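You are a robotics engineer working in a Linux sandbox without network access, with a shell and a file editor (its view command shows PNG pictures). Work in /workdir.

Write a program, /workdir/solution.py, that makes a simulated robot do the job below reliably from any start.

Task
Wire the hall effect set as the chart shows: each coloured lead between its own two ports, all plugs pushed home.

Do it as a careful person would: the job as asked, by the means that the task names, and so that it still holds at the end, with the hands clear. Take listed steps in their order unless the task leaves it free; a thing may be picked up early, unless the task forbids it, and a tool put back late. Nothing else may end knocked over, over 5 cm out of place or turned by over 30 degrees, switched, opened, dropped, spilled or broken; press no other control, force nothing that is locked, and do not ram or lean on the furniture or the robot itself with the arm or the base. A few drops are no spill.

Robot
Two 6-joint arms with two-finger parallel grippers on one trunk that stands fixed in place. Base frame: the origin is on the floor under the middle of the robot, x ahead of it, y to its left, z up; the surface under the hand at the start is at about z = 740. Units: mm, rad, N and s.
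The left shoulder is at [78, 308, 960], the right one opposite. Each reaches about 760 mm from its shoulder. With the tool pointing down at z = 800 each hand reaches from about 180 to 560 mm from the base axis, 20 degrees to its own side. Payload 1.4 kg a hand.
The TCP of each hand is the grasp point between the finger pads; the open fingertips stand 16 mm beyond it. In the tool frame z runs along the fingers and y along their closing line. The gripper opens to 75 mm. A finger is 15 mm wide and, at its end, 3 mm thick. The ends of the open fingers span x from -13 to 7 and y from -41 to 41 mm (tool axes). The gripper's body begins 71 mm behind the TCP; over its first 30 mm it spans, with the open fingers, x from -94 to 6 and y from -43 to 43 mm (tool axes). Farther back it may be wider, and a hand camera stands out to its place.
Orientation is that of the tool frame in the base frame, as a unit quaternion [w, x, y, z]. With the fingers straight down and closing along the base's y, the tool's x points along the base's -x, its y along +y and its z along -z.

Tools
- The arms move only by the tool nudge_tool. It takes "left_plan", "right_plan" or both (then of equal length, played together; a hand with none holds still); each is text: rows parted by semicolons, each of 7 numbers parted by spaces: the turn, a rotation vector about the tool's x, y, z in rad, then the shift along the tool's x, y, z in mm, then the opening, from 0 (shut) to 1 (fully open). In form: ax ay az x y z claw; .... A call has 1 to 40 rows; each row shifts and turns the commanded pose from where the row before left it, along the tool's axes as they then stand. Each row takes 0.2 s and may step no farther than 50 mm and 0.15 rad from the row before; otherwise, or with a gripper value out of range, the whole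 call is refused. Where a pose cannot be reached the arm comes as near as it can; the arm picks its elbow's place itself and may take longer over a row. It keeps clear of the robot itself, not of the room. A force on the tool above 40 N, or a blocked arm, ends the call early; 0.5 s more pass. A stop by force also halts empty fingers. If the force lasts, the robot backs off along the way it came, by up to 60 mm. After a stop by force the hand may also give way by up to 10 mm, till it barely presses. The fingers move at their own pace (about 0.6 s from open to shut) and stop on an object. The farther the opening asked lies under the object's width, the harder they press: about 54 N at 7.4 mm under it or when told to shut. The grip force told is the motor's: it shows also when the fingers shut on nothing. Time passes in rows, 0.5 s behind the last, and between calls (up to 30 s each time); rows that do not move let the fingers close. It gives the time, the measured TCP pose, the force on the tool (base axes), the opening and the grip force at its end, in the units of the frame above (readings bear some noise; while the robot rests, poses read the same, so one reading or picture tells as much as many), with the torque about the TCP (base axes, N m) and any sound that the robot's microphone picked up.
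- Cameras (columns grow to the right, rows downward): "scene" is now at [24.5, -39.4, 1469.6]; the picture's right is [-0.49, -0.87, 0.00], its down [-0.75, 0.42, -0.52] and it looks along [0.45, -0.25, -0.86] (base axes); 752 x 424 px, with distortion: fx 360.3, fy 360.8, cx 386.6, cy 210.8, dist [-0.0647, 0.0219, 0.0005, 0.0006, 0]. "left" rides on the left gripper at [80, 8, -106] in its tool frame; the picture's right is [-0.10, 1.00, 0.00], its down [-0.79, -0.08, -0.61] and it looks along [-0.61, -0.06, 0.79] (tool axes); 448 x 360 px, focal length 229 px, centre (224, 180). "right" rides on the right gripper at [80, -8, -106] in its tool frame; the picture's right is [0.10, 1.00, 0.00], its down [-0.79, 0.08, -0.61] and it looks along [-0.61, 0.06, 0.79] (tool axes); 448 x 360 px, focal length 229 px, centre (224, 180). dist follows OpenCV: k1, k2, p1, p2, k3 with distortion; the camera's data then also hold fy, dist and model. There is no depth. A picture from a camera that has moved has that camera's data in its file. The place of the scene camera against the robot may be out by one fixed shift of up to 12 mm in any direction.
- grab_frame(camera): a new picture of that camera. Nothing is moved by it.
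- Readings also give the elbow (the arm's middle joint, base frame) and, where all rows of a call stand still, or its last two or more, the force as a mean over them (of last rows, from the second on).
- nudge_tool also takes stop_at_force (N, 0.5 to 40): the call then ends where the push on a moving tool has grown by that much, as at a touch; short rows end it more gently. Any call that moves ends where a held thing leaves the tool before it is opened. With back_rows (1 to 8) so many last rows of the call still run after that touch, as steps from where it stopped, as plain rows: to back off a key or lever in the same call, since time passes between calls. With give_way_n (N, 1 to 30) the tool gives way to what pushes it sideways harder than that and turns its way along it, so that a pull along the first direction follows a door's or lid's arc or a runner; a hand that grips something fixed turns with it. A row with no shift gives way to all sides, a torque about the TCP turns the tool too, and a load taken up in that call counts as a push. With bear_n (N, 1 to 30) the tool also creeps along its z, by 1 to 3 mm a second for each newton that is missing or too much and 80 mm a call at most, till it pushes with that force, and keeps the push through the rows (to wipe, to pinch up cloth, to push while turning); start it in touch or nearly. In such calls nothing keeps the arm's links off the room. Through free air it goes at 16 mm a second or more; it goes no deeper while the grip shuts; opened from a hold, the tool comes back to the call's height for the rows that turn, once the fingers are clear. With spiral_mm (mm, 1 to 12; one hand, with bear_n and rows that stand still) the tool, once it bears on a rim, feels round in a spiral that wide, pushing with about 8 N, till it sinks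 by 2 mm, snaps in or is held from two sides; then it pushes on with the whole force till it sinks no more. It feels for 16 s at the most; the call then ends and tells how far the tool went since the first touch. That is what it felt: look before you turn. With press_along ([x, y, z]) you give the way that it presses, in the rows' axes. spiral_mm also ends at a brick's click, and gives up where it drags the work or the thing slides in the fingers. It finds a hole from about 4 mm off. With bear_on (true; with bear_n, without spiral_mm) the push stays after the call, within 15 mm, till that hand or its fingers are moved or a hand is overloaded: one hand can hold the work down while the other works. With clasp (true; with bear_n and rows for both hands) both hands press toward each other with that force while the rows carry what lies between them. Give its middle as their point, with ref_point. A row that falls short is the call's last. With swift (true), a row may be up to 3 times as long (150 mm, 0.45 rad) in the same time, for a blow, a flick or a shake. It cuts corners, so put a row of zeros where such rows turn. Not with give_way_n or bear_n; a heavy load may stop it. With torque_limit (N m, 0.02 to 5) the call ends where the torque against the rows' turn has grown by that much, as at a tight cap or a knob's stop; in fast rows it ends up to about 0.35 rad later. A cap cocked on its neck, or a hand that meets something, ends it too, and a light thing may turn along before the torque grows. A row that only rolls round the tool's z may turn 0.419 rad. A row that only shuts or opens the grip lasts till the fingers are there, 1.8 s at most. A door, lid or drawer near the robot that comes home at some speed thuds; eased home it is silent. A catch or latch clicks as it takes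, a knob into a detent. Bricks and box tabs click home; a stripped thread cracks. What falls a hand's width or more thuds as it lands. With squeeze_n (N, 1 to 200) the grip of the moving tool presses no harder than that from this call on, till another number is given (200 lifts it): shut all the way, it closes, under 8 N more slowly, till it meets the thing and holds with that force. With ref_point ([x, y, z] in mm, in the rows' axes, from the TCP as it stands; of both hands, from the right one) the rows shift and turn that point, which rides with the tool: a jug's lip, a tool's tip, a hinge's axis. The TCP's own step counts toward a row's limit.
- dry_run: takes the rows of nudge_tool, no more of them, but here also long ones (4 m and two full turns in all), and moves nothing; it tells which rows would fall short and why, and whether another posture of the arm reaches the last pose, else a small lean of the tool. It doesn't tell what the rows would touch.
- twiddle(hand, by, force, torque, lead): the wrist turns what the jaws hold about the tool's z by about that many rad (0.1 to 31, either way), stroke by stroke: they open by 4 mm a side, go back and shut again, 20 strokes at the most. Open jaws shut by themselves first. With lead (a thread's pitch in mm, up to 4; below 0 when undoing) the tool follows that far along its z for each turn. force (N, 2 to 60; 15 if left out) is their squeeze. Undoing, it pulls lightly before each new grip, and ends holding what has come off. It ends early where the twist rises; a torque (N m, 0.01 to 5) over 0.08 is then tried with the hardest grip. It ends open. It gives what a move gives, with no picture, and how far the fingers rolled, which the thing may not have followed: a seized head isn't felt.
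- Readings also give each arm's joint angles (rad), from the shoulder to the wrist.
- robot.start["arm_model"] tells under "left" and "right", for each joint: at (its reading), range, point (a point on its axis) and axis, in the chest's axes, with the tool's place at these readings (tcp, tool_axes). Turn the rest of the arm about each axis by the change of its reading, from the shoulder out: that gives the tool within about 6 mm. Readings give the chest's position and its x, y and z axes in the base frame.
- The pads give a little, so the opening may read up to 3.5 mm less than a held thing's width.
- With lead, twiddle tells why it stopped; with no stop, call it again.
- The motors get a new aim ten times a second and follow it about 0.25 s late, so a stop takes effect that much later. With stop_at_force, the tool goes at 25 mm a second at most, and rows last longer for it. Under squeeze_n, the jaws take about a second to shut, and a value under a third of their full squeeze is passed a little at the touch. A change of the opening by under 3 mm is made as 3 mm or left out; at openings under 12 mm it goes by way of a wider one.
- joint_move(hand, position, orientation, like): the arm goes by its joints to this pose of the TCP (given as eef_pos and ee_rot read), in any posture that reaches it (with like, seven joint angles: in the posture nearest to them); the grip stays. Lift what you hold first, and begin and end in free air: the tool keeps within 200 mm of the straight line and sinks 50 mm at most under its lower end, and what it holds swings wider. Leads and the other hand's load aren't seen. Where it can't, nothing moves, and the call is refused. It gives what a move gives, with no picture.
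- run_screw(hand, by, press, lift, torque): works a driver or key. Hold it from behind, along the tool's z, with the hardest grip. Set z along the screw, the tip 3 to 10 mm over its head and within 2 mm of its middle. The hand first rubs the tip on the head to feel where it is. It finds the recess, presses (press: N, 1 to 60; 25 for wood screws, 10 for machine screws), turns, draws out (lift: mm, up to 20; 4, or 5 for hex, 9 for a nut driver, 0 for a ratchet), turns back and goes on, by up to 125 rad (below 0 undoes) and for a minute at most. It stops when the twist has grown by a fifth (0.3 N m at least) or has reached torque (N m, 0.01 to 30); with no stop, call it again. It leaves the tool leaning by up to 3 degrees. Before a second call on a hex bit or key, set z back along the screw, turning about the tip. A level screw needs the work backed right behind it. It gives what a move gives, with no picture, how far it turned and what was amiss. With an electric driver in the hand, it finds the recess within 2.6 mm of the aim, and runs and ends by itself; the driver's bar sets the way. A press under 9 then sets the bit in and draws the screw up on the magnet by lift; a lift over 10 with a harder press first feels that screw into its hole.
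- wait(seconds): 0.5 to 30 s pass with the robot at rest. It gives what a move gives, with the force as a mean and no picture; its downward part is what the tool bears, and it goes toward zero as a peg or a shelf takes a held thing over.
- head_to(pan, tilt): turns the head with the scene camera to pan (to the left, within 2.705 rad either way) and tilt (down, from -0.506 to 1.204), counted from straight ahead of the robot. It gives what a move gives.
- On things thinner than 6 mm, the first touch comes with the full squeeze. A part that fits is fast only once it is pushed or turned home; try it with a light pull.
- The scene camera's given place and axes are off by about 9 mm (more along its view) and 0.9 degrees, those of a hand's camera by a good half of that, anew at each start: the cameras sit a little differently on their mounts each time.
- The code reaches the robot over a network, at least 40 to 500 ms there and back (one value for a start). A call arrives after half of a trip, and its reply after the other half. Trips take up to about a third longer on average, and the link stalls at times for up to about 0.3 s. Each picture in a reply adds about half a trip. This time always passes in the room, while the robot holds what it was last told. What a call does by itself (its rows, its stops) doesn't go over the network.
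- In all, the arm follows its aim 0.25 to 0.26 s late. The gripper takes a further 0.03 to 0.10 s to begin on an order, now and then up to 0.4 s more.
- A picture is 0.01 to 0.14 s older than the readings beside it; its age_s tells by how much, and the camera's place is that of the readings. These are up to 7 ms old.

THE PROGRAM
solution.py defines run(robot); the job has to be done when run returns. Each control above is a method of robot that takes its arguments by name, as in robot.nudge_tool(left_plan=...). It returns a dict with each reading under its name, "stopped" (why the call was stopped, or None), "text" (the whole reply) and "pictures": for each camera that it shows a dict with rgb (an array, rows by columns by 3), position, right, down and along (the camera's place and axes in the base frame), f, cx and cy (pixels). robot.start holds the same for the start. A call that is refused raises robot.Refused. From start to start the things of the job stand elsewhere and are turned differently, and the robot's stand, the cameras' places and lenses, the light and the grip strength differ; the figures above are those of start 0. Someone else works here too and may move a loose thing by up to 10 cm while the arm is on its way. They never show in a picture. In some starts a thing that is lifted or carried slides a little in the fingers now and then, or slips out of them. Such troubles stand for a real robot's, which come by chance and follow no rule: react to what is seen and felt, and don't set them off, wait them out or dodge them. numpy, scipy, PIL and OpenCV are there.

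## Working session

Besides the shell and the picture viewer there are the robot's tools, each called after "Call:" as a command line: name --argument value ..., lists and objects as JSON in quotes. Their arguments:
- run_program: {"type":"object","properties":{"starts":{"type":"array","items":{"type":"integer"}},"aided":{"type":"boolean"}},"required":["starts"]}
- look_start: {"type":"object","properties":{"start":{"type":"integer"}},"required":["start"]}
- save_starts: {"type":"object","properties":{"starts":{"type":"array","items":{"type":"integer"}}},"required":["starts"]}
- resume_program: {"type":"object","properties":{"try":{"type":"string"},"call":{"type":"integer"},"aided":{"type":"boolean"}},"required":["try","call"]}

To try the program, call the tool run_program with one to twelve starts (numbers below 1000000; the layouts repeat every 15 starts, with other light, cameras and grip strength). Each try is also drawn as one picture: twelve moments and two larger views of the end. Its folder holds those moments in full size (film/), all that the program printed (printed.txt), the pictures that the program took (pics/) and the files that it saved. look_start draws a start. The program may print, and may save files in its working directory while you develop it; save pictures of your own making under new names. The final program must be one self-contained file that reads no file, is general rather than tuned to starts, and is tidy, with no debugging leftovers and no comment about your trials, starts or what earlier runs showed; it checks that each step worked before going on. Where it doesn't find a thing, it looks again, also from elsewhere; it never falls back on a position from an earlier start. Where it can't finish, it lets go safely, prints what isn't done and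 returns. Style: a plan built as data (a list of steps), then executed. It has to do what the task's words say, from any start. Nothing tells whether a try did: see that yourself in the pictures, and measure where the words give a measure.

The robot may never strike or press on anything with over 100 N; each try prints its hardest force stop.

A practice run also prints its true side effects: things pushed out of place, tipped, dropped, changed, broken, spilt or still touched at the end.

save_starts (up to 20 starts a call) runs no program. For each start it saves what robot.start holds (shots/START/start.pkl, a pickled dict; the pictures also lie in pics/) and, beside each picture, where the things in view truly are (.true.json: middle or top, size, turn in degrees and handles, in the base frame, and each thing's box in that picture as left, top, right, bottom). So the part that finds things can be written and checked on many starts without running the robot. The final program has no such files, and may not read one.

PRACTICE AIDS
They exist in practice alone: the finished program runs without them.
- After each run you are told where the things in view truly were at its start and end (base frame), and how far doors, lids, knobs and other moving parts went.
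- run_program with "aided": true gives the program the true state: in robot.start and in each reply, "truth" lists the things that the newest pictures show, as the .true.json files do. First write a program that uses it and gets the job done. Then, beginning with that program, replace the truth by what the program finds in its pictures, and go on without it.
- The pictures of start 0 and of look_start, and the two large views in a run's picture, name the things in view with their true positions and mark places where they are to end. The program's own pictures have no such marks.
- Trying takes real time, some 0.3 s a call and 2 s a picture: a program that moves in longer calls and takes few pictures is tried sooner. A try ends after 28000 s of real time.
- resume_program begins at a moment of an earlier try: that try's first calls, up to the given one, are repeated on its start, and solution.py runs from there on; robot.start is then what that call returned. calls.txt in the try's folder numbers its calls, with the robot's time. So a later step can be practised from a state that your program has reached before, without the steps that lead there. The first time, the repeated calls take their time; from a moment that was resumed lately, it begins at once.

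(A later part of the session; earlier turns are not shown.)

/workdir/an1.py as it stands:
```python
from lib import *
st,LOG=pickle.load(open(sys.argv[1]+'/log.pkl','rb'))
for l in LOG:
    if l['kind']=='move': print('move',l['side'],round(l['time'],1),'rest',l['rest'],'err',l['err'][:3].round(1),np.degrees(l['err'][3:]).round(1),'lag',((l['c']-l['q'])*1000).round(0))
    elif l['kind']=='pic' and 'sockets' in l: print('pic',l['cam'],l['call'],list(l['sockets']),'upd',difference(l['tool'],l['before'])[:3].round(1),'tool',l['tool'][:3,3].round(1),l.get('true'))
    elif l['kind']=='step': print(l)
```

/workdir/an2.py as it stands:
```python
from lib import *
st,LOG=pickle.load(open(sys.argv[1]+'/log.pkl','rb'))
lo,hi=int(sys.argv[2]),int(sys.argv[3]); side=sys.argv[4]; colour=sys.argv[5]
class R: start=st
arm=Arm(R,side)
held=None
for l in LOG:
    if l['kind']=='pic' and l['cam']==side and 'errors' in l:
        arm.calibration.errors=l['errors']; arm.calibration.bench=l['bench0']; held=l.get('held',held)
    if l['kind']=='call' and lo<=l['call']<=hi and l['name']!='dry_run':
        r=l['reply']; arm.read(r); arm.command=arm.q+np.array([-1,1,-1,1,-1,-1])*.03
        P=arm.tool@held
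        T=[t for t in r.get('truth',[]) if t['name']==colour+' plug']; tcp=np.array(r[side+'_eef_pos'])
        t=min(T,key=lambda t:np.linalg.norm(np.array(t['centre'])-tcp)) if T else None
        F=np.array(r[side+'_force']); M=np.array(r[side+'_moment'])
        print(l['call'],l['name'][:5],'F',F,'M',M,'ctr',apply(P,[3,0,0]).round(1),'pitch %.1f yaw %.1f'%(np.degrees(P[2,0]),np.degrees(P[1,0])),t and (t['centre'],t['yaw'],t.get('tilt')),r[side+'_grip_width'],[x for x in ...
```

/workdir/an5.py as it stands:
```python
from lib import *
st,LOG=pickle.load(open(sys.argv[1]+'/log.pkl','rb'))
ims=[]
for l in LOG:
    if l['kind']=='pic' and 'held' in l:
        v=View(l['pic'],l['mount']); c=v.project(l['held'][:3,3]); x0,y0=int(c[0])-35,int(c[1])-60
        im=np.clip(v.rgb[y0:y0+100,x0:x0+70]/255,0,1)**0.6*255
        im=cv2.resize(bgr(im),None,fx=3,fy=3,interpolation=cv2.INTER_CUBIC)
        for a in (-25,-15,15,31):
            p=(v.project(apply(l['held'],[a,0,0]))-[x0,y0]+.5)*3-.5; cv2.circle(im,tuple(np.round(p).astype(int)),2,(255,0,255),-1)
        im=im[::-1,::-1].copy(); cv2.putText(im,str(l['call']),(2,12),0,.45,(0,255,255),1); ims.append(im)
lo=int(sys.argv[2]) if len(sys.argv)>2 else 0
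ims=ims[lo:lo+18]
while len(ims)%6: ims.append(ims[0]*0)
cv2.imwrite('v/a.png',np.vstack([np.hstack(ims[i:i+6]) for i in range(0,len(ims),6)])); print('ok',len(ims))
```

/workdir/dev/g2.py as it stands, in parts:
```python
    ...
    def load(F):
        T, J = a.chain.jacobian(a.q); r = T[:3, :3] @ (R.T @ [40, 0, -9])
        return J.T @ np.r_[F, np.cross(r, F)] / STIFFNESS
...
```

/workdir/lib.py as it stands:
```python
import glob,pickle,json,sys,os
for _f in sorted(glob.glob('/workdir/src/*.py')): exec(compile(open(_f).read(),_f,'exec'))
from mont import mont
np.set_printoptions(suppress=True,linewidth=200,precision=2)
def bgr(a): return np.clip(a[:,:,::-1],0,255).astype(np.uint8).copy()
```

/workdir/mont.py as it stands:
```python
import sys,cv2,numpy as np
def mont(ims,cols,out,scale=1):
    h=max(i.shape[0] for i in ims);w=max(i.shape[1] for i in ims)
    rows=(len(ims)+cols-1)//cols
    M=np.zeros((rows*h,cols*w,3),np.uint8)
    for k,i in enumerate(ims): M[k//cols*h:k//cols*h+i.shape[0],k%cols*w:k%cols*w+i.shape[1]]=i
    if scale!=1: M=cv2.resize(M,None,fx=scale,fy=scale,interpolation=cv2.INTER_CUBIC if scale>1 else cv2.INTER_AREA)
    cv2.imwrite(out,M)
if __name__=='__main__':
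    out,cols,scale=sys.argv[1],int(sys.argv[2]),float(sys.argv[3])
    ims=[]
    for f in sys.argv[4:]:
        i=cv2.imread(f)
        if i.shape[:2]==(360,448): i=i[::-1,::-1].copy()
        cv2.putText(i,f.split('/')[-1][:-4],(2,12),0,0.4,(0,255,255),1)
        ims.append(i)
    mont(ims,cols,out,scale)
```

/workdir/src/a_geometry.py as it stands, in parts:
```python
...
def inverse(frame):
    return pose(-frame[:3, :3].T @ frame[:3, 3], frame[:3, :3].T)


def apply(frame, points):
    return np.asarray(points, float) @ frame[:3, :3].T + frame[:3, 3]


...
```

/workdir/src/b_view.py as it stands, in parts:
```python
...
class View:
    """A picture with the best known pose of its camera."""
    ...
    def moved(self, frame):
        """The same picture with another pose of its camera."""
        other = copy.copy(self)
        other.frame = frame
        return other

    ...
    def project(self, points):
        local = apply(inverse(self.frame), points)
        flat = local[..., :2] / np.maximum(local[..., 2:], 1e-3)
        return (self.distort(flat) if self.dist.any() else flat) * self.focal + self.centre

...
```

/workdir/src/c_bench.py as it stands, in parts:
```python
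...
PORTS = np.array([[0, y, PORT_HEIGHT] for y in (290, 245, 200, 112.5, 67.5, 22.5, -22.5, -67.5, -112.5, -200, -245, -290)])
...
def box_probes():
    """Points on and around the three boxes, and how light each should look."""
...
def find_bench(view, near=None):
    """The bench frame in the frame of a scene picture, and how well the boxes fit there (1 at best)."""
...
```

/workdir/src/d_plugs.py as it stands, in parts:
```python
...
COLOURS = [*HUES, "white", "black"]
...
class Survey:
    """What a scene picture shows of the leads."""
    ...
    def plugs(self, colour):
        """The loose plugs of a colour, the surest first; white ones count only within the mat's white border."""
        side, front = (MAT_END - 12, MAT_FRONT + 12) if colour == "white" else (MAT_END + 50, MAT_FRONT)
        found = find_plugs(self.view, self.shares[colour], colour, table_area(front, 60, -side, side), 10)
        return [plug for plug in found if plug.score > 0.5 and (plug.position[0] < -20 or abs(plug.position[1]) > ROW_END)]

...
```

```bash
cd /workdir; for r in runs/01[456]_*; do echo == $r; cut -c1-220 $r/printed.txt | grep -v '^  [F ]  *[~^a-zA-Z]*$' | head -60; done
```

```text
== runs/014_start0
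['black', 'green', 'blue', 'red', 'white', 'yellow']
[54 #46] pick right black plug at -52, -74, turned 0 tilt 0.5 back False cost 0.8
[68 #54] insert 6
    push 3 roll 0.0 touch [-0.8 -0.9  0.2] ([527.0, -133.0, 775.0], -90.0, 89) 3:-1.2 7:-1.5 11:-1.4 False ([528.0, -133.0, 775.0], -90.0, 89)
    push 3 roll 0.0 touch [-1.2  0.6 -3.3] ([527.0, -132.0, 771.0], -90.0, 89) 3:-1.6 7:-2.0 11:-2.3 False ([527.0, -132.0, 771.0], -90.0, 89)
    push 3 roll 0.0 touch [-0.5  0.8  1.1] ([528.0, -131.0, 775.0], -90.0, 89) 3:1.2 7:2.5 11:7.0 13:STOP 16:STOP 18:STOP 20:STOP True ([543.0, -132.0, 775.0], -91.0, 91)
[139 #101] pick left black plug at -52, 11, turned -9 tilt 0.6 back False cost 1.8
black lead: the black plug at -52, 11, turned -9 is not there
[152 #106] pick left black plug at -52, 11, turned -9 tilt 0.6 back False cost 6.7
[167 #114] insert 2
    push OUT- roll -0.0 touch [ 0.1 -0.4  0.2] ([527.0, 89.0, 775.0], -90.0, 89) 3:-0.8 7:-0.9 11:-0.5 False ([528.0, 89.0, 775.0], -90.0, 89)
    push OUT- roll -0.0 touch [-0.7  0.3 -3.7] ([527.0, 89.0, 771.0], -90.0, 89) 3:-1.8 7:-1.7 11:-1.8 False ([527.0, 90.0, 771.0], -90.0, 89)
    push OUT- roll -0.0 touch [2.2 1.  1.7] ([530.0, 90.0, 776.0], -90.0, 89) 3:2.3 7:3.6 11:8.2 13:STOP True ([543.0, 90.0, 776.0], -91.0, 90)
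[211 #147] pick right green plug at -78, -313, turned -9 tilt 0.5 back False cost 0.8
[224 #155] lift_out [-143.04  265.96  465.  ]
[236 #157] insert 3
    push SHIELD roll 0.0 touch [1.8 0.7 0.9] None 3:4.8 7:10.7 11:12.8 13:STOP True None
[262 #175] pick left green plug at -176, 258, turned 42 tilt 0.5 back False cost 1.5
[274 #183] insert 0
    push GUARD roll -0.0 touch [2.6 0.7 0.7] None 3:3.1 7:3.3 11:4.3 False None
    push GUARD roll -0.0 touch [ 0.4  0.3 -1. ] None 3:0.2 7:0.4 11:4.1 13:STOP 16:STOP 18:STOP 20:STOP 21:STOP True None
[344 #229] pick right blue plug at -111, 201, turned 1 tilt 0.5 back False cost 1.1
[358 #237] lift_out [ -84.87 -227.82  465.  ]
[370 #239] insert 7
    push 4 roll 0.0 touch [ 3.  -0.1  0.5] ([528.0, -178.0, 775.0], -91.0, 90) 3:5.5 7:10.1 11:12.0 13:STOP True ([543.0, -178.0, 776.0], -90.0, 90)
[394 #257] pick right blue plug at -167, -229, turned -47 tilt 0.5 back False cost 2.9
[406 #265] insert 10
    push LO roll 0.0 touch [ 3.4 -0.2  1.3] ([529.0, -355.0, 776.0], 90.0, 90) 3:4.9 7:9.6 11:11.2 13:STOP True ([543.0, -355.0, 776.0], 90.0, 90)
[431 #284] pick left red plug at -115, 77, turned -11 tilt 0.5 back False cost 1.0
[445 #292] lift_out [-85.37 323.75 465.  ]
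[455 #294] insert 1
    push OUT+ roll -0.0 touch [ 1.7 -0.   0.4] ([528.0, 134.0, 775.0], -90.0, 89) 3:3.0 7:4.4 11:9.2 13:STOP 16:STOP True ([543.0, 135.0, 776.0], -91.0, 90)
[489 #317] pick right red plug at -150, 321, turned 30 tilt 0.7 back False cost 2.5
[505 #325] insert 4
    push 1 roll 0.0 touch [ 3.1 -0.2 -0.1] ([525.0, -43.0, 774.0], -90.0, 90) 3:7.9 7:13.5 11:19.5! True ([543.0, -42.0, 776.0], -91.0, 91)
[523 #339] pick right white plug at -124, 115, turned -10 tilt 0.5 back False cost 1.2
[537 #347] lift_out [ -86.9  -341.53  465.  ]
white lead: right arm: stopped in row 14 (right hand): the arm was blocked; the commanded pose is now the measured one
[542 #349] set_down right white plug at -141, -75, turned 0 tilt 0.500094887847704 back False cost 0.2
[554 #358] pick right white plug at -122, -81, turned -50 tilt 0.5 back False cost 1.3
[566 #366] lift_out [ -86.89 -341.51  465.  ]
[578 #368] insert 8
    push PROBE roll 0.0 touch [2.5 0.1 0.5] ([527.0, -222.0, 777.0], 90.0, 96) 3:2.3 7:2.2 11:1.9 False ([527.0, -223.0, 777.0], 90.0, 96)
    push PROBE roll 0.0 touch [ 3.1 -0.7 -1.6] ([527.0, -223.0, 775.0], 90.0, 96) 3:5.3 7:6.1 11:6.6 False ([532.0, -223.0, 773.0], 90.0, 96)
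    push PROBE roll 0.0 touch [ 2.3 -0.5  2.5] ([527.0, -223.0, 779.0], 90.0, 96) 3:2.2 7:2.3 11:1.7 False ([527.0, -223.0, 780.0], 90.0, 96)
    push PROBE roll 0.0 touch [ 2.7  1.8 -2.1] ([527.0, -221.0, 775.0], 90.0, 96) 3:5.0 7:5.7 11:6.0 False ([532.0, -223.0, 773.0], 90.0, 97)
    push PROBE roll 0.0 touch [2.5 2.5 1.4] ([527.0, -220.0, 778.0], 90.0, 96) 3:1.9 7:2.2 11:1.6 False ([527.0, -220.0, 778.0], 90.0, 96)
    push PROBE roll 0.0 touch [ 2.6 -3.4 -0.8] ([527.0, -226.0, 776.0], 90.0, 96) 3:1.9 7:2.1 11:1.8 False ([527.0, -226.0, 776.0], 90.0, 96)
    push PROBE roll 0.0 touch [ 2.8 -0.9 -4.4] ([527.0, -224.0, 772.0], 90.0, 97) 3:5.2 7:5.9 11:6.3 False ([532.0, -223.0, 773.0], 90.0, 97)
    push PROBE roll 0.0 touch [2.1 0.6 4.7] ([527.0, -222.0, 782.0], 90.0, 96) 3:2.2 7:2.1 11:1.8 False ([527.0, -222.0, 782.0], 90.0, 96)
white lead: the white plug does not go into port PROBE
[656 #426] set_down right white plug at -141, -75, turned 0 tilt 0.5021181623546515 back False cost 0.2
[667 #434] pick right white plug at -145, -78, turned 18 tilt 0.5 back False cost 0.9
[680 #442] insert 8
    push PROBE roll 0.0 touch [ 2.6 -0.   0.8] ([529.0, -223.0, 776.0], -90.0, 90) 3:4.0 7:6.4 11:9.4 13:STOP 16:STOP True ([543.0, -223.0, 776.0], -90.0, 90)
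[714 #465] pick right white plug at -191, -327, turned -71 tilt 0.5 back False cost 1.1
[725 #473] insert 11
    push FIELD roll 0.0 touch [ 2.4 -0.4  0.9] ([529.0, -401.0, 776.0], -90.0, 91) 3:4.2 7:5.4 11:9.4 13:STOP 16:STOP 18:STOP True ([543.0, -400.0, 775.0], -90.0, 92)
[769 #502] pick right yellow plug at -98, -251, turned 19 tilt 0.5 back False cost 12.1
[782 #510] lift_out [-88.18  -0.58 465.  ]
== runs/014_start1
['yellow', 'green', 'white', 'blue', 'red', 'black']
[52 #46] pick right yellow plug at -74, -183, turned -2 tilt 0.5 back False cost 0.8
[64 #54] insert 9
    push HI roll 0.0 touch [0.9 0.5 0.6] ([478.0, -259.0, 775.0], -90.0, 89) 3:0.3 7:0.4 11:8.5 13:STOP True ([493.0, -260.0, 776.0], -90.0, 89)
[88 #72] pick right yellow plug at -77, -268, turned -2 tilt 0.5 back False cost 0.7
[100 #80] insert 5
    push 2 roll 0.0 touch [2.  0.5 1.6] ([479.0, -38.0, 776.0], -90.0, 90) 3:3.8 7:5.0 11:9.4 13:STOP True ([493.0, -38.0, 776.0], -90.0, 91)
[125 #99] pick right green plug at -62, -338, turned -23 tilt 0.5 back False cost 0.8
[137 #107] lift_out [-117.07  236.67  465.  ]
[148 #109] insert 3
    push SHIELD roll 0.0 touch [2.8 0.3 1.8] None 3:4.0 7:8.2 11:11.3 13:STOP True None
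[174 #127] pick right green plug at -208, 211, turned 77 tilt 0.7 back False cost 3.6
[189 #135] insert 0
    push GUARD roll 0.55 touch [ 2.6 -0.4  1.4] None 3:5.5 7:8.7 11:13.8 13:STOP 16:STOP True None
[225 #158] pick right white plug at -101, 25, turned -2 tilt 0.5 back False cost 1.1
[238 #166] insert 8
    push PROBE roll 0.0 touch [3.1 0.1 0.7] ([479.0, -173.0, 776.0], -90.0, 90) 3:4.7 7:5.9 11:9.7 13:STOP 16:STOP True ([493.0, -172.0, 776.0], -90.0, 90)
[271 #189] pick right white plug at -97, 108, turned 49 tilt 0.5 back False cost 1.5
[285 #197] insert 11
    push FIELD roll 0.0 touch [ 1.6 -0.  -0.3] ([478.0, -350.0, 775.0], -90.0, 90) 3:4.3 7:7.7 11:9.9 13:STOP 16:STOP True ([493.0, -350.0, 776.0], -90.0, 91)
[319 #221] pick left blue plug at -110, 402, turned 14 tilt 0.5 back False cost 0.8
[330 #229] lift_out [-81.77  -7.27 465.  ]
[341 #231] insert 7
    push 4 roll -0.55 touch [ 1.8 -1.5  1.7] ([477.0, -131.0, 775.0], -91.0, 90) 3:1.8 7:2.2 11:2.5 False ([477.0, -130.0, 775.0], -91.0, 90)
    push 4 roll -0.55 touch [ 1.9 -1.  -0.4] ([477.0, -130.0, 772.0], -90.0, 90) 3:1.7 7:2.2 11:2.7 False ([477.0, -130.0, 772.0], -91.0, 90)
    push 4 roll -0.55 touch [1.8 1.3 0.6] ([477.0, -128.0, 774.0], -90.0, 90) 3:1.7 7:2.2 11:2.6 False ([477.0, -128.0, 773.0], -91.0, 90)
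    push 4 roll -0.55 touch [ 2.  0. -3.] ([477.0, -129.0, 770.0], -90.0, 90) 3:1.8 7:2.3 11:2.8 False ([477.0, -129.0, 769.0], -91.0, 90)
    push 4 roll -0.55 touch [3.4 0.9 3.7] ([478.0, -128.0, 776.0], -90.0, 90) 3:5.8 7:9.5 11:12.8 13:STOP True ([492.0, -128.0, 776.0], -89.0, 90)
[403 #277] pick right blue plug at -157, 21, turned 85 tilt 0.5 back False cost 4.7
[416 #285] insert 10
    push LO roll 0.0 touch [ 0.9  0.4 -0.8] ([476.0, -304.0, 775.0], -90.0, 88) 3:1.3 7:1.8 11:10.4 13:STOP True ([493.0, -305.0, 776.0], -90.0, 90)
[442 #304] pick right red plug at -98, 187, turned 17 tilt 0.5 back False cost 1.3
[456 #312] lift_out [-85.65 139.15 465.  ]
[465 #314] insert 4
    push 1 roll 0.0 touch [ 2.3 -0.  -0. ] ([478.0, 7.0, 775.0], -90.0, 90) 3:4.5 7:10.1 11:12.4 13:STOP True ([493.0, 7.0, 776.0], -90.0, 90)
[490 #332] pick left red plug at -127, 118, turned 22 tilt 0.5 back False cost 1.3
[502 #340] insert 1
    push OUT+ roll -0.0 touch [ 0.3  0.2 -1.5] ([477.0, 185.0, 773.0], -90.0, 89) 3:-0.4 7:-0.9 11:-1.0 False ([477.0, 185.0, 773.0], -90.0, 89)
    push OUT+ roll -0.0 touch [2.8 0.7 1.9] ([479.0, 185.0, 776.0], -90.0, 89) 3:4.7 7:8.0 11:10.1 13:STOP True ([493.0, 185.0, 776.0], -90.0, 90)
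[536 #366] pick right black plug at -135, -30, turned 1 tilt 0.5 back False cost 1.0
[548 #374] lift_out [-81.25  81.72 465.  ]
[557 #376] insert 6
    push 3 roll 0.0 touch [ 2.8 -0.   0.6] ([480.0, -82.0, 776.0], -90.0, 90) 3:3.2 7:4.1 11:4.8 False ([483.0, -83.0, 776.0], -90.0, 90)
    push 3 roll 0.0 touch [ 0.   0.4 -3.1] ([477.0, -82.0, 772.0], -90.0, 90) 3:-0.7 7:-0.7 11:-0.5 False ([477.0, -82.0, 772.0], -90.0, 90)
    push 3 roll 0.0 touch [ 1.8 -0.5  1.2] ([479.0, -83.0, 777.0], -90.0, 90) 3:3.0 7:4.3 11:4.9 13:STOP 16:STOP 18:STOP 20:STOP 21:STOP True ([493.0, -83.0, 775.0], -90.0, 91)
[636 #428] pick right black plug at -146, 49, turned 102 tilt 0.5 back False cost 2.8
[650 #436] insert 2
    push OUT- roll 0.4 touch [2.4 0.5 1.2] ([480.0, 140.0, 776.0], -90.0, 90) 3:3.4 7:4.6 11:6.3 13:STOP 16:STOP 18:STOP 20:STOP True ([493.0, 140.0, 775.0], -90.0, 91)
FILLED 12 [np.True_, np.True_, np.True_, np.True_, np.True_, np.True_, np.True_, np.True_, np.True_, np.True_, np.True_, np.True_] [0, 0]
== runs/014_start2
Traceback (most recent call last):
  File "solution.py", line 1421, in run
    for a in job.arms: job.calibrate(a)
  File "solution.py", line 1068, in calibrate
    raise Trouble(f"the {arm.side} hand's camera does not find the sockets")
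<run_path>.Trouble: the left hand's camera does not find the sockets
```

View /workdir/runs/014_start0/film.png

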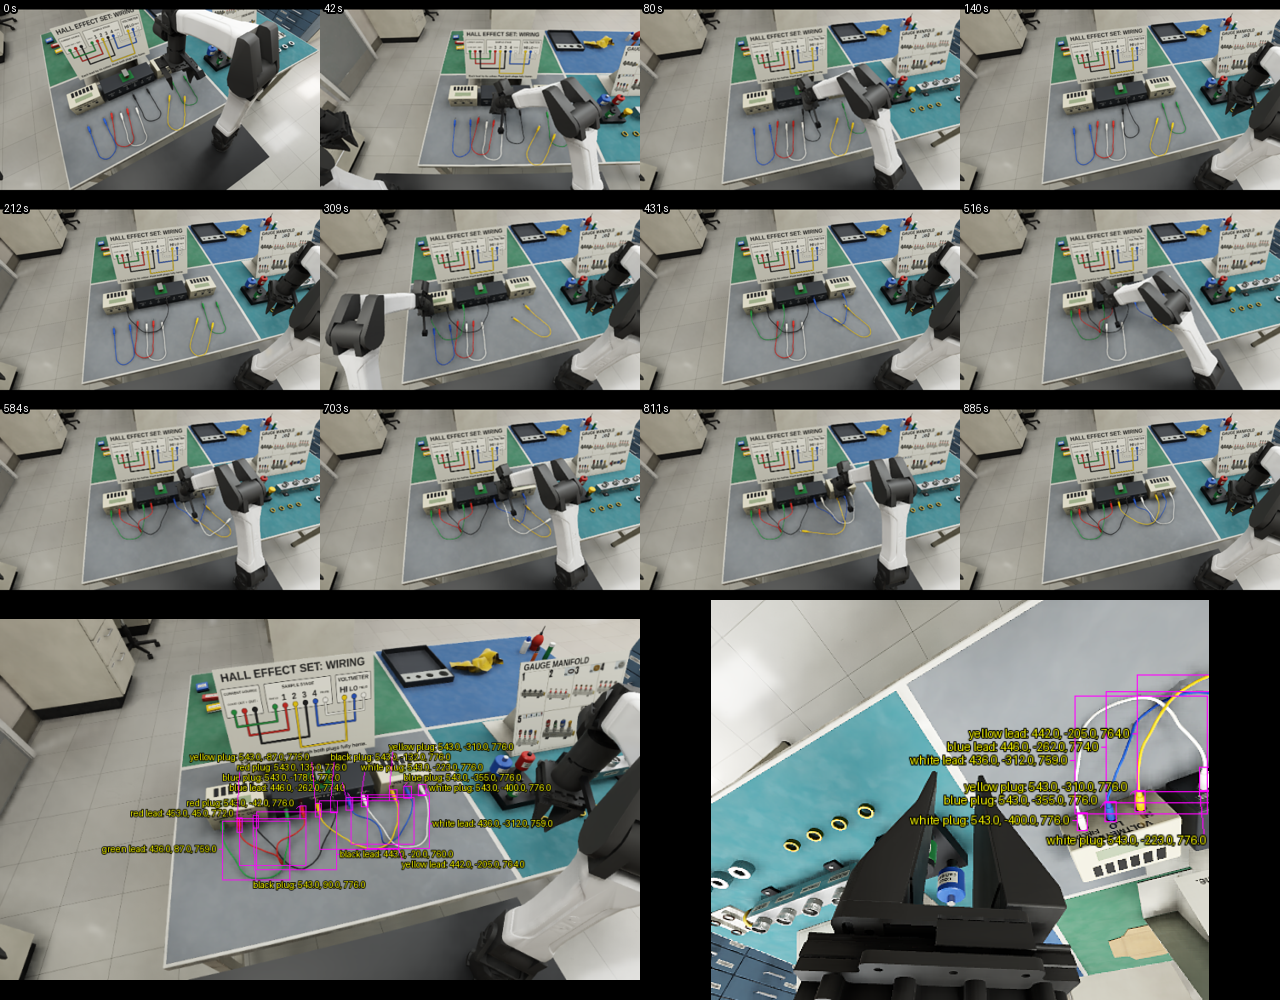

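```bash
cd /workdir; cp -r src /tmp/src_014; python3 an2.py runs/014_start0 72 100 right black | cut -c1-210; python3 an2.py runs/014_start0 243 252 right blue | cut -c1-210
```

```text
72 nudge F [-9.5 -3.3  2.1] M [ 0.07 -0.14 -0.09] ctr [-28.2 -20.8  36.4] pitch -0.4 yaw 0.0 ([528.0, -131.0, 775.0], -90.0, 89) 9.9 [] 
73 nudge F [-10.2  -2.8   2.2] M [-0.05  0.08 -0.12] ctr [-24.6 -23.1  37.9] pitch 0.1 yaw 0.0 ([530.0, -133.0, 776.0], -90.0, 90) 9.9 [] 
74 nudge F [-12.9  -2.4   0.9] M [-0.1   0.2  -0.07] ctr [-21.9 -24.6  39. ] pitch 0.6 yaw -0.1 ([531.0, -133.0, 776.0], -90.0, 90) 9.9 [] 
75 nudge F [-18.4  -3.2   1.4] M [ 0.02  0.08 -0.08] ctr [-15.5 -25.6  39.9] pitch 1.3 yaw -0.3 ([537.0, -133.0, 776.0], -90.0, 90) 9.9 [] 
76 nudge F [-0.4  1.5 -0.5] M [-0.08  0.03 -0.02] ctr [-16.6 -22.6  38.8] pitch 0.1 yaw 0.3 ([538.0, -133.0, 776.0], -90.0, 90) 9.9 [] stopped in row 12 (right hand): the arm was blocke
77 joint F [ 0.7  0.2 -0.1] M [ 0.01 -0.01  0.04] ctr [-17.3 -21.7  38.3] pitch 0.0 yaw 0.4 ([538.0, -133.0, 776.0], -90.0, 90) 9.9 [] 
78 nudge F [-0.3  0.1  0.4] M [ 0.04 -0.02  0.02] ctr [-17.2 -20.9  38.4] pitch 0.0 yaw 0.5 ([538.0, -133.0, 776.0], -90.0, 90) 9.9 [] 
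79 nudge F [1.1 0.1 1.1] M [-0.01  0.    0.02] ctr [-17.1 -21.1  38.4] pitch 0.1 yaw 0.5 ([538.0, -133.0, 776.0], -90.0, 90) 16.0 [] 
80 nudge F [ 0.5  0.5 -0.3] M [ 0.02 -0.06  0.01] ctr [-17.2 -21.   38.4] pitch 0.1 yaw 0.5 ([538.0, -133.0, 776.0], -90.0, 90) 9.9 [] 
81 nudge F [ 2.1  1.7 -0.3] M [-0.02  0.01 -0.03] ctr [-15.6 -22.4  39. ] pitch 0.4 yaw -0.4 ([539.0, -132.0, 776.0], -90.0, 90) 9.9 [] stopped in row 15 (right hand): the arm was blocke
82 joint F [-0.9  0.4  0.4] M [-0.02 -0.05 -0.01] ctr [-16.8 -21.5  38.3] pitch 0.2 yaw -0.3 ([539.0, -132.0, 776.0], -90.0, 90) 9.9 [] 
83 nudge F [-1.8 -0.7 -0.2] M [ 0.02 -0.11  0.  ] ctr [-17.  -21.1  38.2] pitch 0.1 yaw -0.3 ([539.0, -132.0, 776.0], -90.0, 90) 9.9 [] 
84 nudge F [-0.6 -0.5  0.3] M [0.   0.   0.01] ctr [-17.  -21.   38.2] pitch 0.1 yaw -0.2 ([539.0, -132.0, 776.0], -90.0, 90) 16.0 [] 
85 nudge F [-1.2 -0.5 -0.3] M [ 0.01 -0.09 -0.01] ctr [-17.  -21.   38.2] pitch 0.1 yaw -0.2 ([539.0, -132.0, 776.0], -90.0, 90) 9.9 [] 
86 nudge F [ 0.5  0.2 -0.7] M [-0.09  0.1  -0.02] ctr [-15.6 -22.6  38.7] pitch 0.6 yaw -0.4 ([539.0, -132.0, 776.0], -90.0, 90) 9.9 [] stopped in row 15 (right hand): the arm was blocke
87 joint F [-1.  -1.3  0.1] M [-0.01 -0.05 -0.01] ctr [-16.6 -21.6  38.2] pitch 0.4 yaw -0.3 ([539.0, -132.0, 776.0], -90.0, 90) 9.9 [] 
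88 nudge F [-1.1  1.   0. ] M [ 0.01 -0.01  0.02] ctr [-16.8 -21.   38.2] pitch 0.4 yaw -0.2 ([539.0, -132.0, 776.0], -90.0, 90) 9.9 [] 
89 nudge F [-0.1  0.2  0.1] M [-0.02 -0.02  0.  ] ctr [-16.7 -21.3  38.2] pitch 0.4 yaw -0.3 ([539.0, -132.0, 776.0], -90.0, 90) 16.0 [] 
90 nudge F [ 1.4  0.8 -0.1] M [0.   0.03 0.  ] ctr [-16.7 -21.2  38.2] pitch 0.4 yaw -0.2 ([539.0, -132.0, 776.0], -90.0, 90) 9.9 [] 
91 nudge F [-1.4 -0.8 -0.6] M [-0.03  0.12 -0.01] ctr [-11.6 -22.6  38.5] pitch 1.8 yaw -0.5 ([543.0, -132.0, 775.0], -91.0, 91) 9.9 ['heard: snap'] stopped in row 15 (right hand): the arm was blocke
92 joint F [-1.3 -0.9 -0.3] M [ 0.01  0.03 -0.03] ctr [-12.6 -21.6  37.8] pitch 1.6 yaw -0.5 ([543.0, -132.0, 775.0], -91.0, 91) 9.9 [] 
93 nudge F [ 0.7 -0.4 -0.7] M [0.   0.01 0.03] ctr [-13.  -21.   37.7] pitch 1.6 yaw -0.4 ([543.0, -132.0, 775.0], -91.0, 91) 9.9 [] 
94 nudge F [ 0.7 -0.5  0.5] M [0.   0.   0.02] ctr [-12.9 -21.2  37.8] pitch 1.6 yaw -0.4 ([543.0, -132.0, 775.0], -91.0, 91) 16.0 [] 
95 nudge F [0.8 0.7 0.8] M [-0.08  0.04 -0.01] ctr [-12.8 -21.4  37.8] pitch 1.6 yaw -0.4 ([543.0, -132.0, 775.0], -91.0, 91) 9.9 [] 
96 nudge F [0.2 0.2 0. ] M [-0.02  0.04  0.01] ctr [-13.  -21.   37.7] pitch 1.6 yaw -0.4 ([543.0, -132.0, 775.0], -91.0, 91) 9.9 [] 
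97 nudge F [1.1 0.8 0.2] M [0.02 0.01 0.  ] ctr [-12.9 -21.2  37.7] pitch 1.6 yaw -0.4 ([543.0, -132.0, 775.0], -91.0, 91) 23.2 [] 
98 nudge F [ 8.6  2.5 -2.2] M [ 0.07 -0.08  0.15] ctr [-27.5 -20.6  67.6] pitch 1.5 yaw -0.6 ([543.0, -132.0, 775.0], -91.0, 91) 23.2 [] 
99 nudge F [-4.7  5.5 -4.1] M [-0.17 -0.02 -0.11] ctr [-296.3 -375.5  225. ] pitch -27.7 yaw -28.1 ([543.0, -132.0, 775.0], -91.0, 91) 23.2 [] 
243 nudge F [-9.9 -1.5  1.9] M [ 0.   -0.16 -0.11] ctr [-24.8 -67.3  35.5] pitch 0.3 yaw -0.4 ([528.0, -178.0, 775.0], -91.0, 90) 9.9 [] 
244 nudge F [-11.2  -2.8   1.4] M [ 0.04 -0.05 -0.06] ctr [-20.5 -68.3  37.3] pitch 0.5 yaw -0.4 ([531.0, -177.0, 776.0], -90.0, 90) 9.9 [] 
245 nudge F [-13.4  -2.7  -0.2] M [-0.02  0.13 -0.09] ctr [-14.4 -69.5  38.2] pitch 1.2 yaw -0.5 ([536.0, -177.0, 776.0], -90.0, 90) 9.9 [] 
246 nudge F [-21.5  -3.5   0.9] M [ 0.    0.01 -0.06] ctr [-11.  -70.6  38.9] pitch 1.1 yaw -0.4 ([539.0, -178.0, 776.0], -90.0, 90) 9.9 [] 
247 nudge F [ 0.5  0.6 -0.2] M [-0.08  0.07 -0.03] ctr [ -9.  -67.9  38.3] pitch 0.7 yaw -0.1 ([543.0, -178.0, 776.0], -90.0, 90) 9.9 ['heard: snap'] stopped in row 12 (right hand): the arm was blocke
248 joint F [-1.3 -0.2 -0.1] M [ 0.02 -0.11 -0.02] ctr [ -9.5 -66.6  37.6] pitch 0.5 yaw 0.0 ([543.0, -178.0, 776.0], -90.0, 90) 9.9 [] 
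249 nudge F [-0.6  0.6 -0.4] M [-0.03 -0.02  0.06] ctr [ -9.8 -66.   37.6] pitch 0.5 yaw 0.0 ([543.0, -178.0, 776.0], -90.0, 90) 9.9 [] 
250 nudge F [-0.1  0.  -0.5] M [ 0.01 -0.01  0.03] ctr [ -9.8 -66.   37.6] pitch 0.5 yaw 0.0 ([543.0, -178.0, 776.0], -90.0, 90) 16.0 [] 
251 nudge F [ 0.4 -0.1  0.3] M [-0.03 -0.01 -0.01] ctr [ -9.8 -65.9  37.6] pitch 0.5 yaw 0.1 ([543.0, -178.0, 776.0], -90.0, 90) 9.9 [] 
252 nudge F [ 0.3 -0.1  0.3] M [-0.01  0.01  0.  ] ctr [ -9.8 -65.9  37.6] pitch 0.5 yaw 0.1 ([543.0, -178.0, 776.0], -90.0, 90) 9.9 [] 
```

```bash
cd /workdir && python3 - <<'E'
from lib import *
st,LOG=pickle.load(open('runs/014_start0/log.pkl','rb'))
for l in LOG:
    if l['kind']=='call' and 340<=l['call']<=372 and l['name']!='dry_run':
        r=l['reply']; print(l['call'],l['name'],r['time'],r['right_eef_pos'],r['right_force'],r['right_joint angles'],len(l['kw'].get('right_plan','').split(';')),r['stopped'],[(t['centre'],t['yaw'],t.get('tilt')) for t in r['truth'] if t['name']=='white plug'])
        if r['stopped']: print(l['kw']['right_plan'].replace(';','\n'))
st,LOG=pickle.load(open('runs/014_start2/log.pkl','rb'))
ims=[]
for l in LOG:
    if l['kind']=='pic':
        print(l['cam'],l['call'],l.get('sockets') and list(l['sockets']))
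        if l['cam']=='left':
            im=bgr(l['pic']['rgb']); v=View(l['pic'],l['frame'])
            for p in v.project(PORTS): cv2.circle(im,tuple(np.round(np.clip(p,-999,999)).astype(int)),4,(255,0,255),1)
            ims.append(im[::-1,::-1])
ims=ims[:6]
cv2.imwrite('v/a.png',np.vstack([np.hstack(ims[:3]),np.hstack(ims[3:6])]))
E
```

```text
340 nudge_tool 528.9 [414.0, 25.7, 814.1] [0.6, -0.1, 3.4] [0.819, 0.702, 0.0, 1.581, 0.466, 1.977, 0.845] 19 None [([436.0, 3.0, 746.0], -97.0, 90), ([426.0, -80.0, 746.0], -95.0, 90)]
342 nudge_tool 531.1 [419.4, 22.8, 781.7] [-0.4, 0.7, 2.9] [0.803, 0.759, 0.0, 1.632, 0.33, 1.958, 0.787] 5 None [([436.0, 3.0, 746.0], -97.0, 90), ([426.0, -80.0, 746.0], -95.0, 90)]
343 nudge_tool 532.6 [420.3, 23.6, 769.9] [-0.6, 0.6, 3.4] [0.803, 0.785, 0.0, 1.641, 0.291, 1.958, 0.787] 4 None [([436.0, 3.0, 746.0], -97.0, 90), ([426.0, -80.0, 746.0], -95.0, 90)]
344 nudge_tool 533.7 [419.1, 23.3, 766.9] [-1.6, 1.0, 8.5] [0.803, 0.791, 0.0, 1.641, 0.291, 1.957, 0.787] 2 None [([437.0, 4.0, 746.0], -97.0, 90), ([426.0, -80.0, 746.0], -95.0, 90)]
345 nudge_tool 535.0 [419.0, 22.2, 766.7] [-3.7, -1.9, 7.6] [0.803, 0.791, 0.0, 1.641, 0.293, 1.958, 0.784] 2 None [([436.0, 3.0, 746.0], -98.0, 90), ([426.0, -80.0, 746.0], -95.0, 90)]
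347 nudge_tool 537.2 [418.3, 20.4, 787.3] [0.2, 0.6, -4.5] [0.799, 0.749, 0.0, 1.621, 0.365, 1.957, 0.78] 5 None [([434.0, 2.0, 762.0], -97.0, 89), ([426.0, -80.0, 746.0], -95.0, 90)]
348 nudge_tool 540.6 [441.1, 19.7, 999.3] [2.3, 2.0, 0.8] [0.71, 0.239, 0.0, 1.723, 0.253, 1.581, -0.101] 36 stopped in row 14 (right hand): the arm was blocked; the commanded pose is now the measured one [([457.0, 16.0, 972.0], -50.0, 108), ([486.0, -133.0, 746.0], -141.0, 90)]
-0.026668 -0.007536 -0.041318 -0.863111 -3.241695 -0.732969 0.000000
-0.059927 -0.007169 -0.081317 -11.228905 0.669186 -17.200072 0.000000
-0.059093 -0.014646 -0.083613 -11.134330 0.141662 -17.221684 0.000000
-0.055395 -0.020654 -0.082513 -11.149074 0.748277 -16.301572 0.000000
-0.052266 -0.026281 -0.083150 -11.324263 0.745889 -15.858439 0.000000
-0.049342 -0.031948 -0.085291 -11.486195 0.306156 -15.800719 0.000000
-0.044110 -0.035797 -0.084034 -11.791254 0.395349 -14.566247 0.000000
-0.039836 -0.039568 -0.084761 -12.123999 0.076293 -14.065186 0.000000
-0.035842 -0.043307 -0.086714 -12.429122 -0.443383 -13.981640 0.000000
-0.011219 -0.037419 -0.034905 -22.885141 -1.520550 -24.706829 0.000000
0.006207 -0.059388 -0.001323 -24.455405 -2.004137 -24.767634 0.000000
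0.006221 -0.059520 -0.001326 -25.809618 -2.183972 -23.048555 0.000000
0.006234 -0.059647 -0.001329 -27.128585 -2.356527 -21.490904 0.000000
0.006551 -0.062678 -0.001396 -27.959892 -2.470230 -20.287164 0.000000
0.006997 -0.066946 -0.001492 -29.304650 -2.657771 -18.177838 0.000000
0.007009 -0.067062 -0.001494 -30.363412 -2.813260 -16.165565 0.000000
0.007019 -0.067159 -0.001496 -31.060970 -2.924459 -14.446789 0.000000
0.082187 0.016589 0.044207 8.621986 -22.001978 -13.512000 0.000000
0.076706 0.006562 0.023541 8.169630 -26.919604 -17.808739 0.000000
0.077007 0.006502 0.017289 7.061346 -29.439912 -14.913488 0.000000
0.077128 0.006375 0.027449 6.940987 -29.189048 -13.544843 0.000000
0.077787 0.005980 0.021305 5.563662 -31.395648 -10.012528 0.000000
0.046134 0.003905 0.022244 4.896588 -26.043418 -8.551353 0.000000
0.077861 0.004825 0.024462 3.776914 -32.214500 -5.416117 0.000000
0.077830 0.006001 -0.013975 3.412789 -33.908045 -4.802767 0.000000
0.074415 0.039486 0.026670 7.498715 -33.388972 17.283634 0.000000
0.082312 -0.041769 0.014563 -8.684340 -36.337972 2.038233 0.000000
0.077949 0.007340 0.022110 2.034904 -34.025882 5.038226 0.000000
0.077946 0.007169 0.021914 2.103721 -34.610264 5.438532 0.000000
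0.108525 0.010433 0.018756 0.971029 -37.893508 9.510913 0.000000
0.051637 0.005080 0.012387 0.471263 -21.897339 7.746057 0.000000
0.024079 0.002373 0.006189 0.269812 -10.752234 4.078846 0.000000
0.000000 0.000000 0.000000 0.000000 0.000000 0.000000 0.000000
0.000000 0.000000 0.000000 0.000000 0.000000 0.000000 0.000000
0.000000 0.000000 0.000000 0.000000 0.000000 0.000000 0.000000
0.000000 0.000000 0.000000 0.000000 0.000000 0.000000 0.000000
349 joint_move 541.6 [437.6, 14.8, 977.2] [0.4, 0.7, -1.5] [0.71, 0.269, 0.0, 1.731, 0.281, 1.587, -0.103] 1 None [([450.0, 10.0, 948.0], -50.0, 104), ([486.0, -134.0, 746.0], 39.0, 90)]
350 nudge_tool 544.9 [402.7, -177.4, 777.9] [-0.3, 1.1, 4.2] [0.394, 0.387, 0.0, 2.34, -0.145, 1.751, 0.265] 13 None [([415.0, -186.0, 756.0], -90.0, 89), ([481.0, -139.0, 746.0], 41.0, 90)]
351 nudge_tool 546.5 [402.9, -175.3, 767.3] [1.0, -1.3, 5.4] [0.401, 0.426, 0.0, 2.351, -0.199, 1.758, 0.271] 4 None [([416.0, -186.0, 746.0], -90.0, 90), ([481.0, -139.0, 746.0], 41.0, 90)]
352 nudge_tool 547.5 [402.6, -175.1, 766.6] [-0.8, -1.1, 11.2] [0.401, 0.428, 0.0, 2.354, -0.204, 1.758, 0.271] 2 None [([416.0, -186.0, 746.0], -90.0, 90), ([481.0, -139.0, 746.0], 41.0, 90)]
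353 nudge_tool 548.8 [402.6, -177.9, 766.6] [-2.4, -2.2, 13.6] [0.401, 0.428, 0.0, 2.354, -0.201, 1.77, 0.269] 2 None [([418.0, -193.0, 748.0], 47.0, 100), ([481.0, -139.0, 746.0], 41.0, 90)]
354 nudge_tool 550.3 [405.7, -174.2, 803.8] [1.3, -0.1, -5.5] [0.4, 0.307, 0.0, 2.32, -0.061, 1.754, 0.272] 4 None [([436.0, -195.0, 747.0], 39.0, 96), ([481.0, -139.0, 746.0], 41.0, 90)]
355 nudge_tool 553.5 [248.0, -496.9, 981.5] [-3.8, 5.3, -3.6] [-0.768, 0.07, 0.0, 1.735, 1.239, 1.569, -0.269] 12 None [([436.0, -195.0, 747.0], 39.0, 96), ([481.0, -139.0, 746.0], 41.0, 90)]
359 nudge_tool 558.4 [422.5, -169.3, 811.4] [1.0, -0.4, 3.7] [0.45, 0.464, 0.0, 1.967, 0.478, 2.049, 1.206] 15 None [([436.0, -195.0, 747.0], 39.0, 96), ([481.0, -139.0, 746.0], 41.0, 90)]
361 nudge_tool 560.6 [426.4, -176.3, 776.4] [0.1, 1.6, 4.2] [0.431, 0.555, 0.0, 1.997, 0.363, 2.053, 1.215] 5 None [([436.0, -195.0, 747.0], 39.0, 96), ([481.0, -139.0, 746.0], 41.0, 90)]
362 nudge_tool 562.1 [426.2, -175.9, 763.6] [-0.9, 0.4, 3.5] [0.431, 0.592, 0.0, 2.002, 0.325, 2.049, 1.213] 4 None [([436.0, -195.0, 747.0], 39.0, 96), ([481.0, -139.0, 746.0], 41.0, 90)]
363 nudge_tool 563.2 [425.9, -175.9, 761.6] [-1.7, 1.8, 8.8] [0.431, 0.597, 0.0, 2.002, 0.321, 2.047, 1.213] 2 None [([436.0, -195.0, 747.0], 39.0, 96), ([481.0, -139.0, 746.0], 41.0, 90)]
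364 nudge_tool 564.4 [424.9, -176.2, 761.6] [-1.2, 1.4, 8.4] [0.431, 0.597, 0.0, 2.002, 0.325, 2.047, 1.206] 2 None [([435.0, -195.0, 747.0], 39.0, 96), ([481.0, -139.0, 746.0], 41.0, 90)]
366 nudge_tool 566.3 [425.4, -174.9, 783.8] [0.7, 2.1, -5.1] [0.428, 0.538, 0.0, 1.984, 0.396, 2.037, 1.204] 4 None [([435.0, -193.0, 766.0], 39.0, 95), ([481.0, -139.0, 746.0], 41.0, 90)]
367 nudge_tool 574.0 [452.5, -457.6, 1224.0] [-5.6, 3.7, -6.9] [-0.372, -0.152, 0.0, 1.497, 0.515, 1.573, -0.089] 35 None [([476.0, -458.0, 1199.0], 69.0, 135), ([382.0, -490.0, 802.0], -100.0, 13)]
368 nudge_tool 577.7 [364.6, -357.9, 925.3] [-1.3, -1.6, 3.5] [-0.204, -0.293, 0.0, 2.421, 0.29, 1.489, -0.19] 15 None [([377.0, -355.0, 903.0], 86.0, 104), ([376.0, -432.0, 746.0], 58.0, 90)]
369 nudge_tool 580.2 [488.1, -217.7, 796.6] [-6.6, -0.3, 1.8] [0.213, 0.52, 0.0, 2.025, 0.007, 1.655, 0.091] 9 None [([497.0, -221.0, 776.0], 91.0, 96), ([375.0, -435.0, 746.0], -130.0, 90)]
371 nudge_tool 582.3 [506.0, -220.6, 797.4] [-8.6, -1.4, 1.0] [0.201, 0.564, 0.0, 1.948, 0.031, 1.66, 0.091] 5 None [([516.0, -223.0, 777.0], 90.0, 97), ([371.0, -438.0, 746.0], -140.0, 90)]
372 nudge_tool 583.9 [517.3, -220.0, 797.7] [-8.5, -0.8, 1.3] [0.199, 0.6, 0.0, 1.88, 0.072, 1.665, 0.091] 4 None [([527.0, -222.0, 777.0], 90.0, 96), ([367.0, -441.0, 746.0], -149.0, 90)]
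scene 4 None
left 7 {}
left 10 {}
left 13 {}
left 16 {}
left 19 {}
left 22 {}
left 25 {}
left 28 {}
left 31 {}
left 34 {}
left 37 {}
left 40 {}
```

View /workdir/v/a.png

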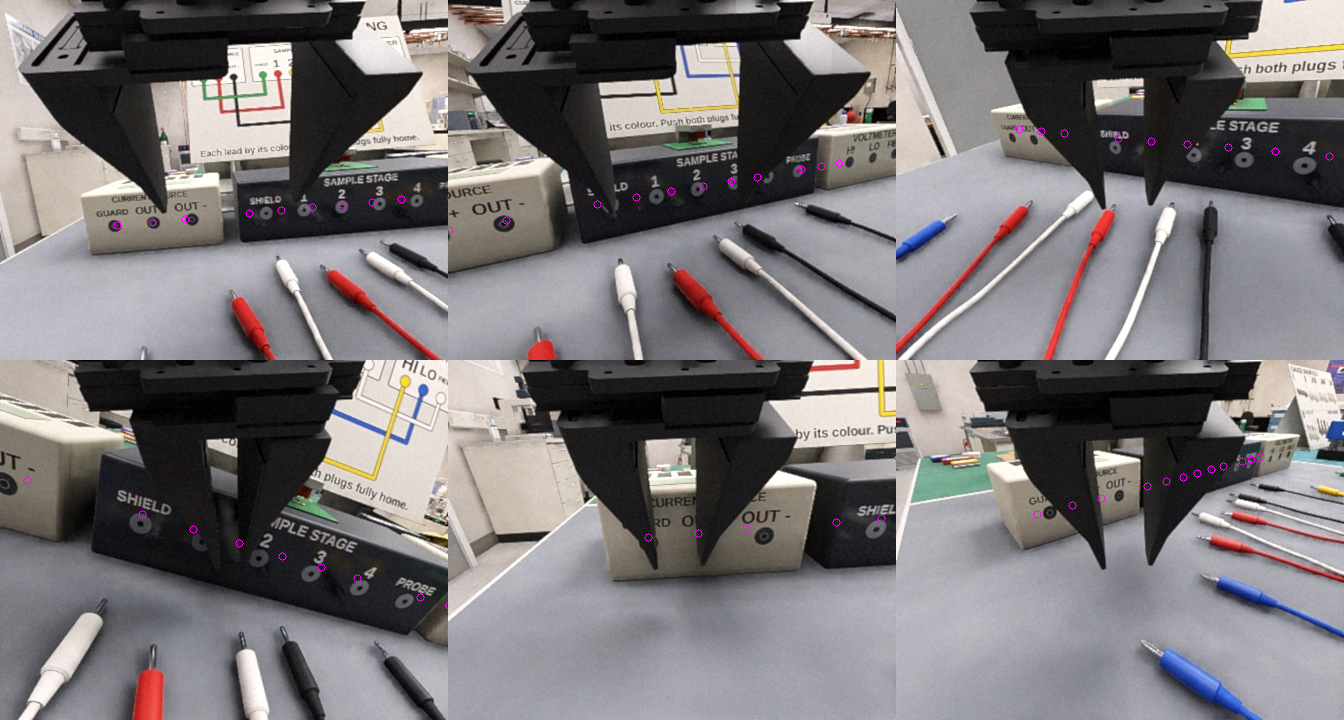

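```bash
cd /workdir && python3 - <<'E'
from lib import *
st,LOG=pickle.load(open('runs/014_start2/log.pkl','rb'))
l=[l for l in LOG if l['kind']=='pic'][0]
v=View(l['pic']); b,fit=find_bench(v); print(b,fit)
print([(t['name'],t['centre'],t.get('size'),t['yaw']) for t in l['truth'] if 'plug' not in t['name'] and 'lead' not in t['name']])
v=v.moved(inverse(b)@v.frame)
im=cv2.resize(bgr(v.rgb),None,fx=2.5,fy=2.5,interpolation=cv2.INTER_CUBIC)
P,L=box_probes()
for p,li in zip(v.project(P),L): cv2.circle(im,tuple(np.round((p+.5)*2.5).astype(int)),1,(0,0,255) if li>0 else (0,255,0),-1)
for p in v.project(PORTS): cv2.circle(im,tuple(np.round((p+.5)*2.5).astype(int)),3,(255,0,255),1)
cv2.imwrite('v/a.png',im[100:800,400:1500])
for t in l['truth']:
    if 'plug' in t['name']: print(t['name'],apply(inverse(b),t['centre']))
s=Survey(v)
for c in COLOURS: print(s.plugs(c))
E
```

```text
[[  1.    -0.02   0.   595.25]
 [  0.02   1.     0.   -11.  ]
 [  0.     0.     1.   740.  ]
 [  0.     0.     0.     1.  ]] 0.8832108783815525
[]
blue plug [-219.92  298.01    5.  ]
blue plug [-201.42  214.66    5.  ]
red plug [-156.43  157.84    5.  ]
red plug [-134.88   77.44    5.  ]
white plug [-112.18  116.04    5.  ]
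white plug [-114.73   30.07    5.  ]
black plug [-101.31   -2.18    5.  ]
black plug [-93.82 -86.33   5.  ]
yellow plug [-166.8  -140.02    5.  ]
yellow plug [-197.21 -218.49    5.  ]
[red plug at -103, 74, turned 10, red plug at -126, 153, turned 17]
[yellow plug at -160, -220, turned -21, yellow plug at -132, -140, turned -21]
[green plug at -121, -301, turned -31, green plug at -167, -374, turned -33]
[blue plug at -190, 292, turned 13, blue plug at -173, 209, turned 12]
[white plug at -81, 113, turned -1, white plug at -80, 28, turned 3]
[black plug at -69, -3, turned 6, black plug at -60, -88, turned 6]
```

View /workdir/v/a.png

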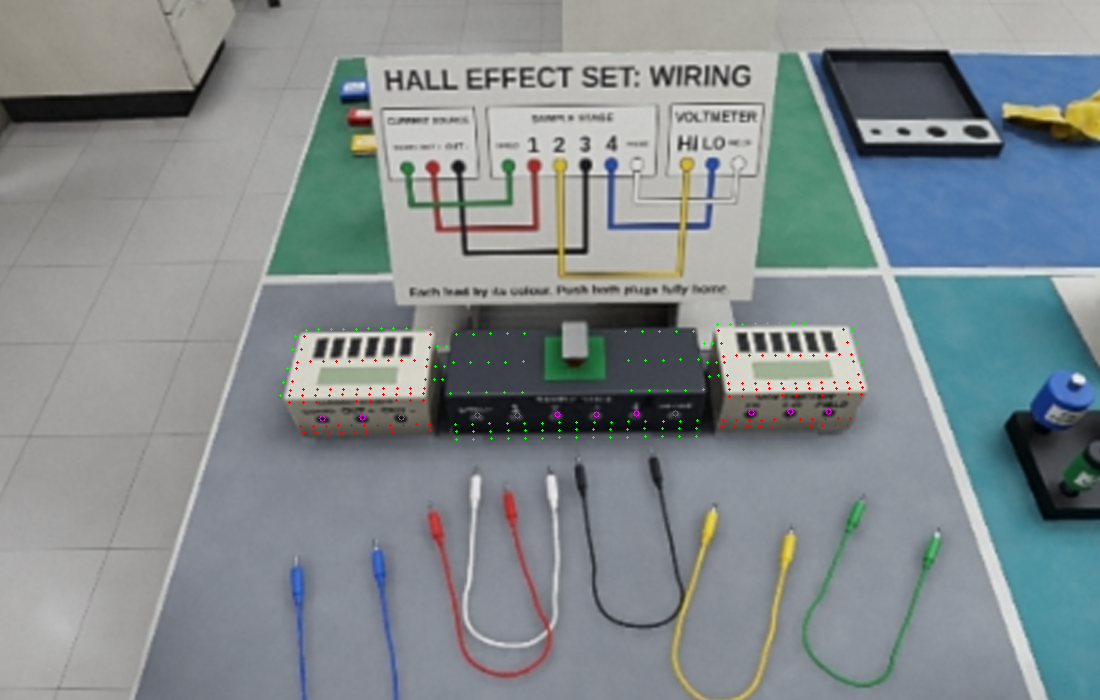

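```bash
cd /workdir && for r in runs/014_*; do echo $r; stat -c '%y %n' $r $r/solution.py $r/log.pkl $r/film.png | cut -c12-19,36-; ls -lt --time-style=full-iso $r/pics | sed -n '2p;$p' | cut -c35-; done; nproc; free -g; df -h /workdir | tail -1; du -sh runs/014_start0
```

```text
runs/014_start0
20:39:47 runs/014_start0
20:17:06 runs/014_start0/solution.py
20:39:28 runs/014_start0/log.pkl
00:00:00 runs/014_start0/film.png
70-01-01 00:00:00.000000000 +0000 000_left.json
70-01-01 00:00:00.000000000 +0000 619_scene.png
runs/014_start1
20:34:06 runs/014_start1
20:17:05 runs/014_start1/solution.py
20:33:49 runs/014_start1/log.pkl
00:00:00 runs/014_start1/film.png
70-01-01 00:00:00.000000000 +0000 000_left.json
70-01-01 00:00:00.000000000 +0000 512_scene.png
runs/014_start2
20:17:41 runs/014_start2
20:17:06 runs/014_start2/solution.py
20:17:36 runs/014_start2/log.pkl
00:00:00 runs/014_start2/film.png
70-01-01 00:00:00.000000000 +0000 000_left.json
70-01-01 00:00:00.000000000 +0000 047_left.png
2
               total        used        free      shared  buff/cache   available
Mem:               3           0           3           0           0           3
Swap:              0           0           0
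/dev/vda        252G  1.9G   80G   3% /
73M	runs/014_start0
```

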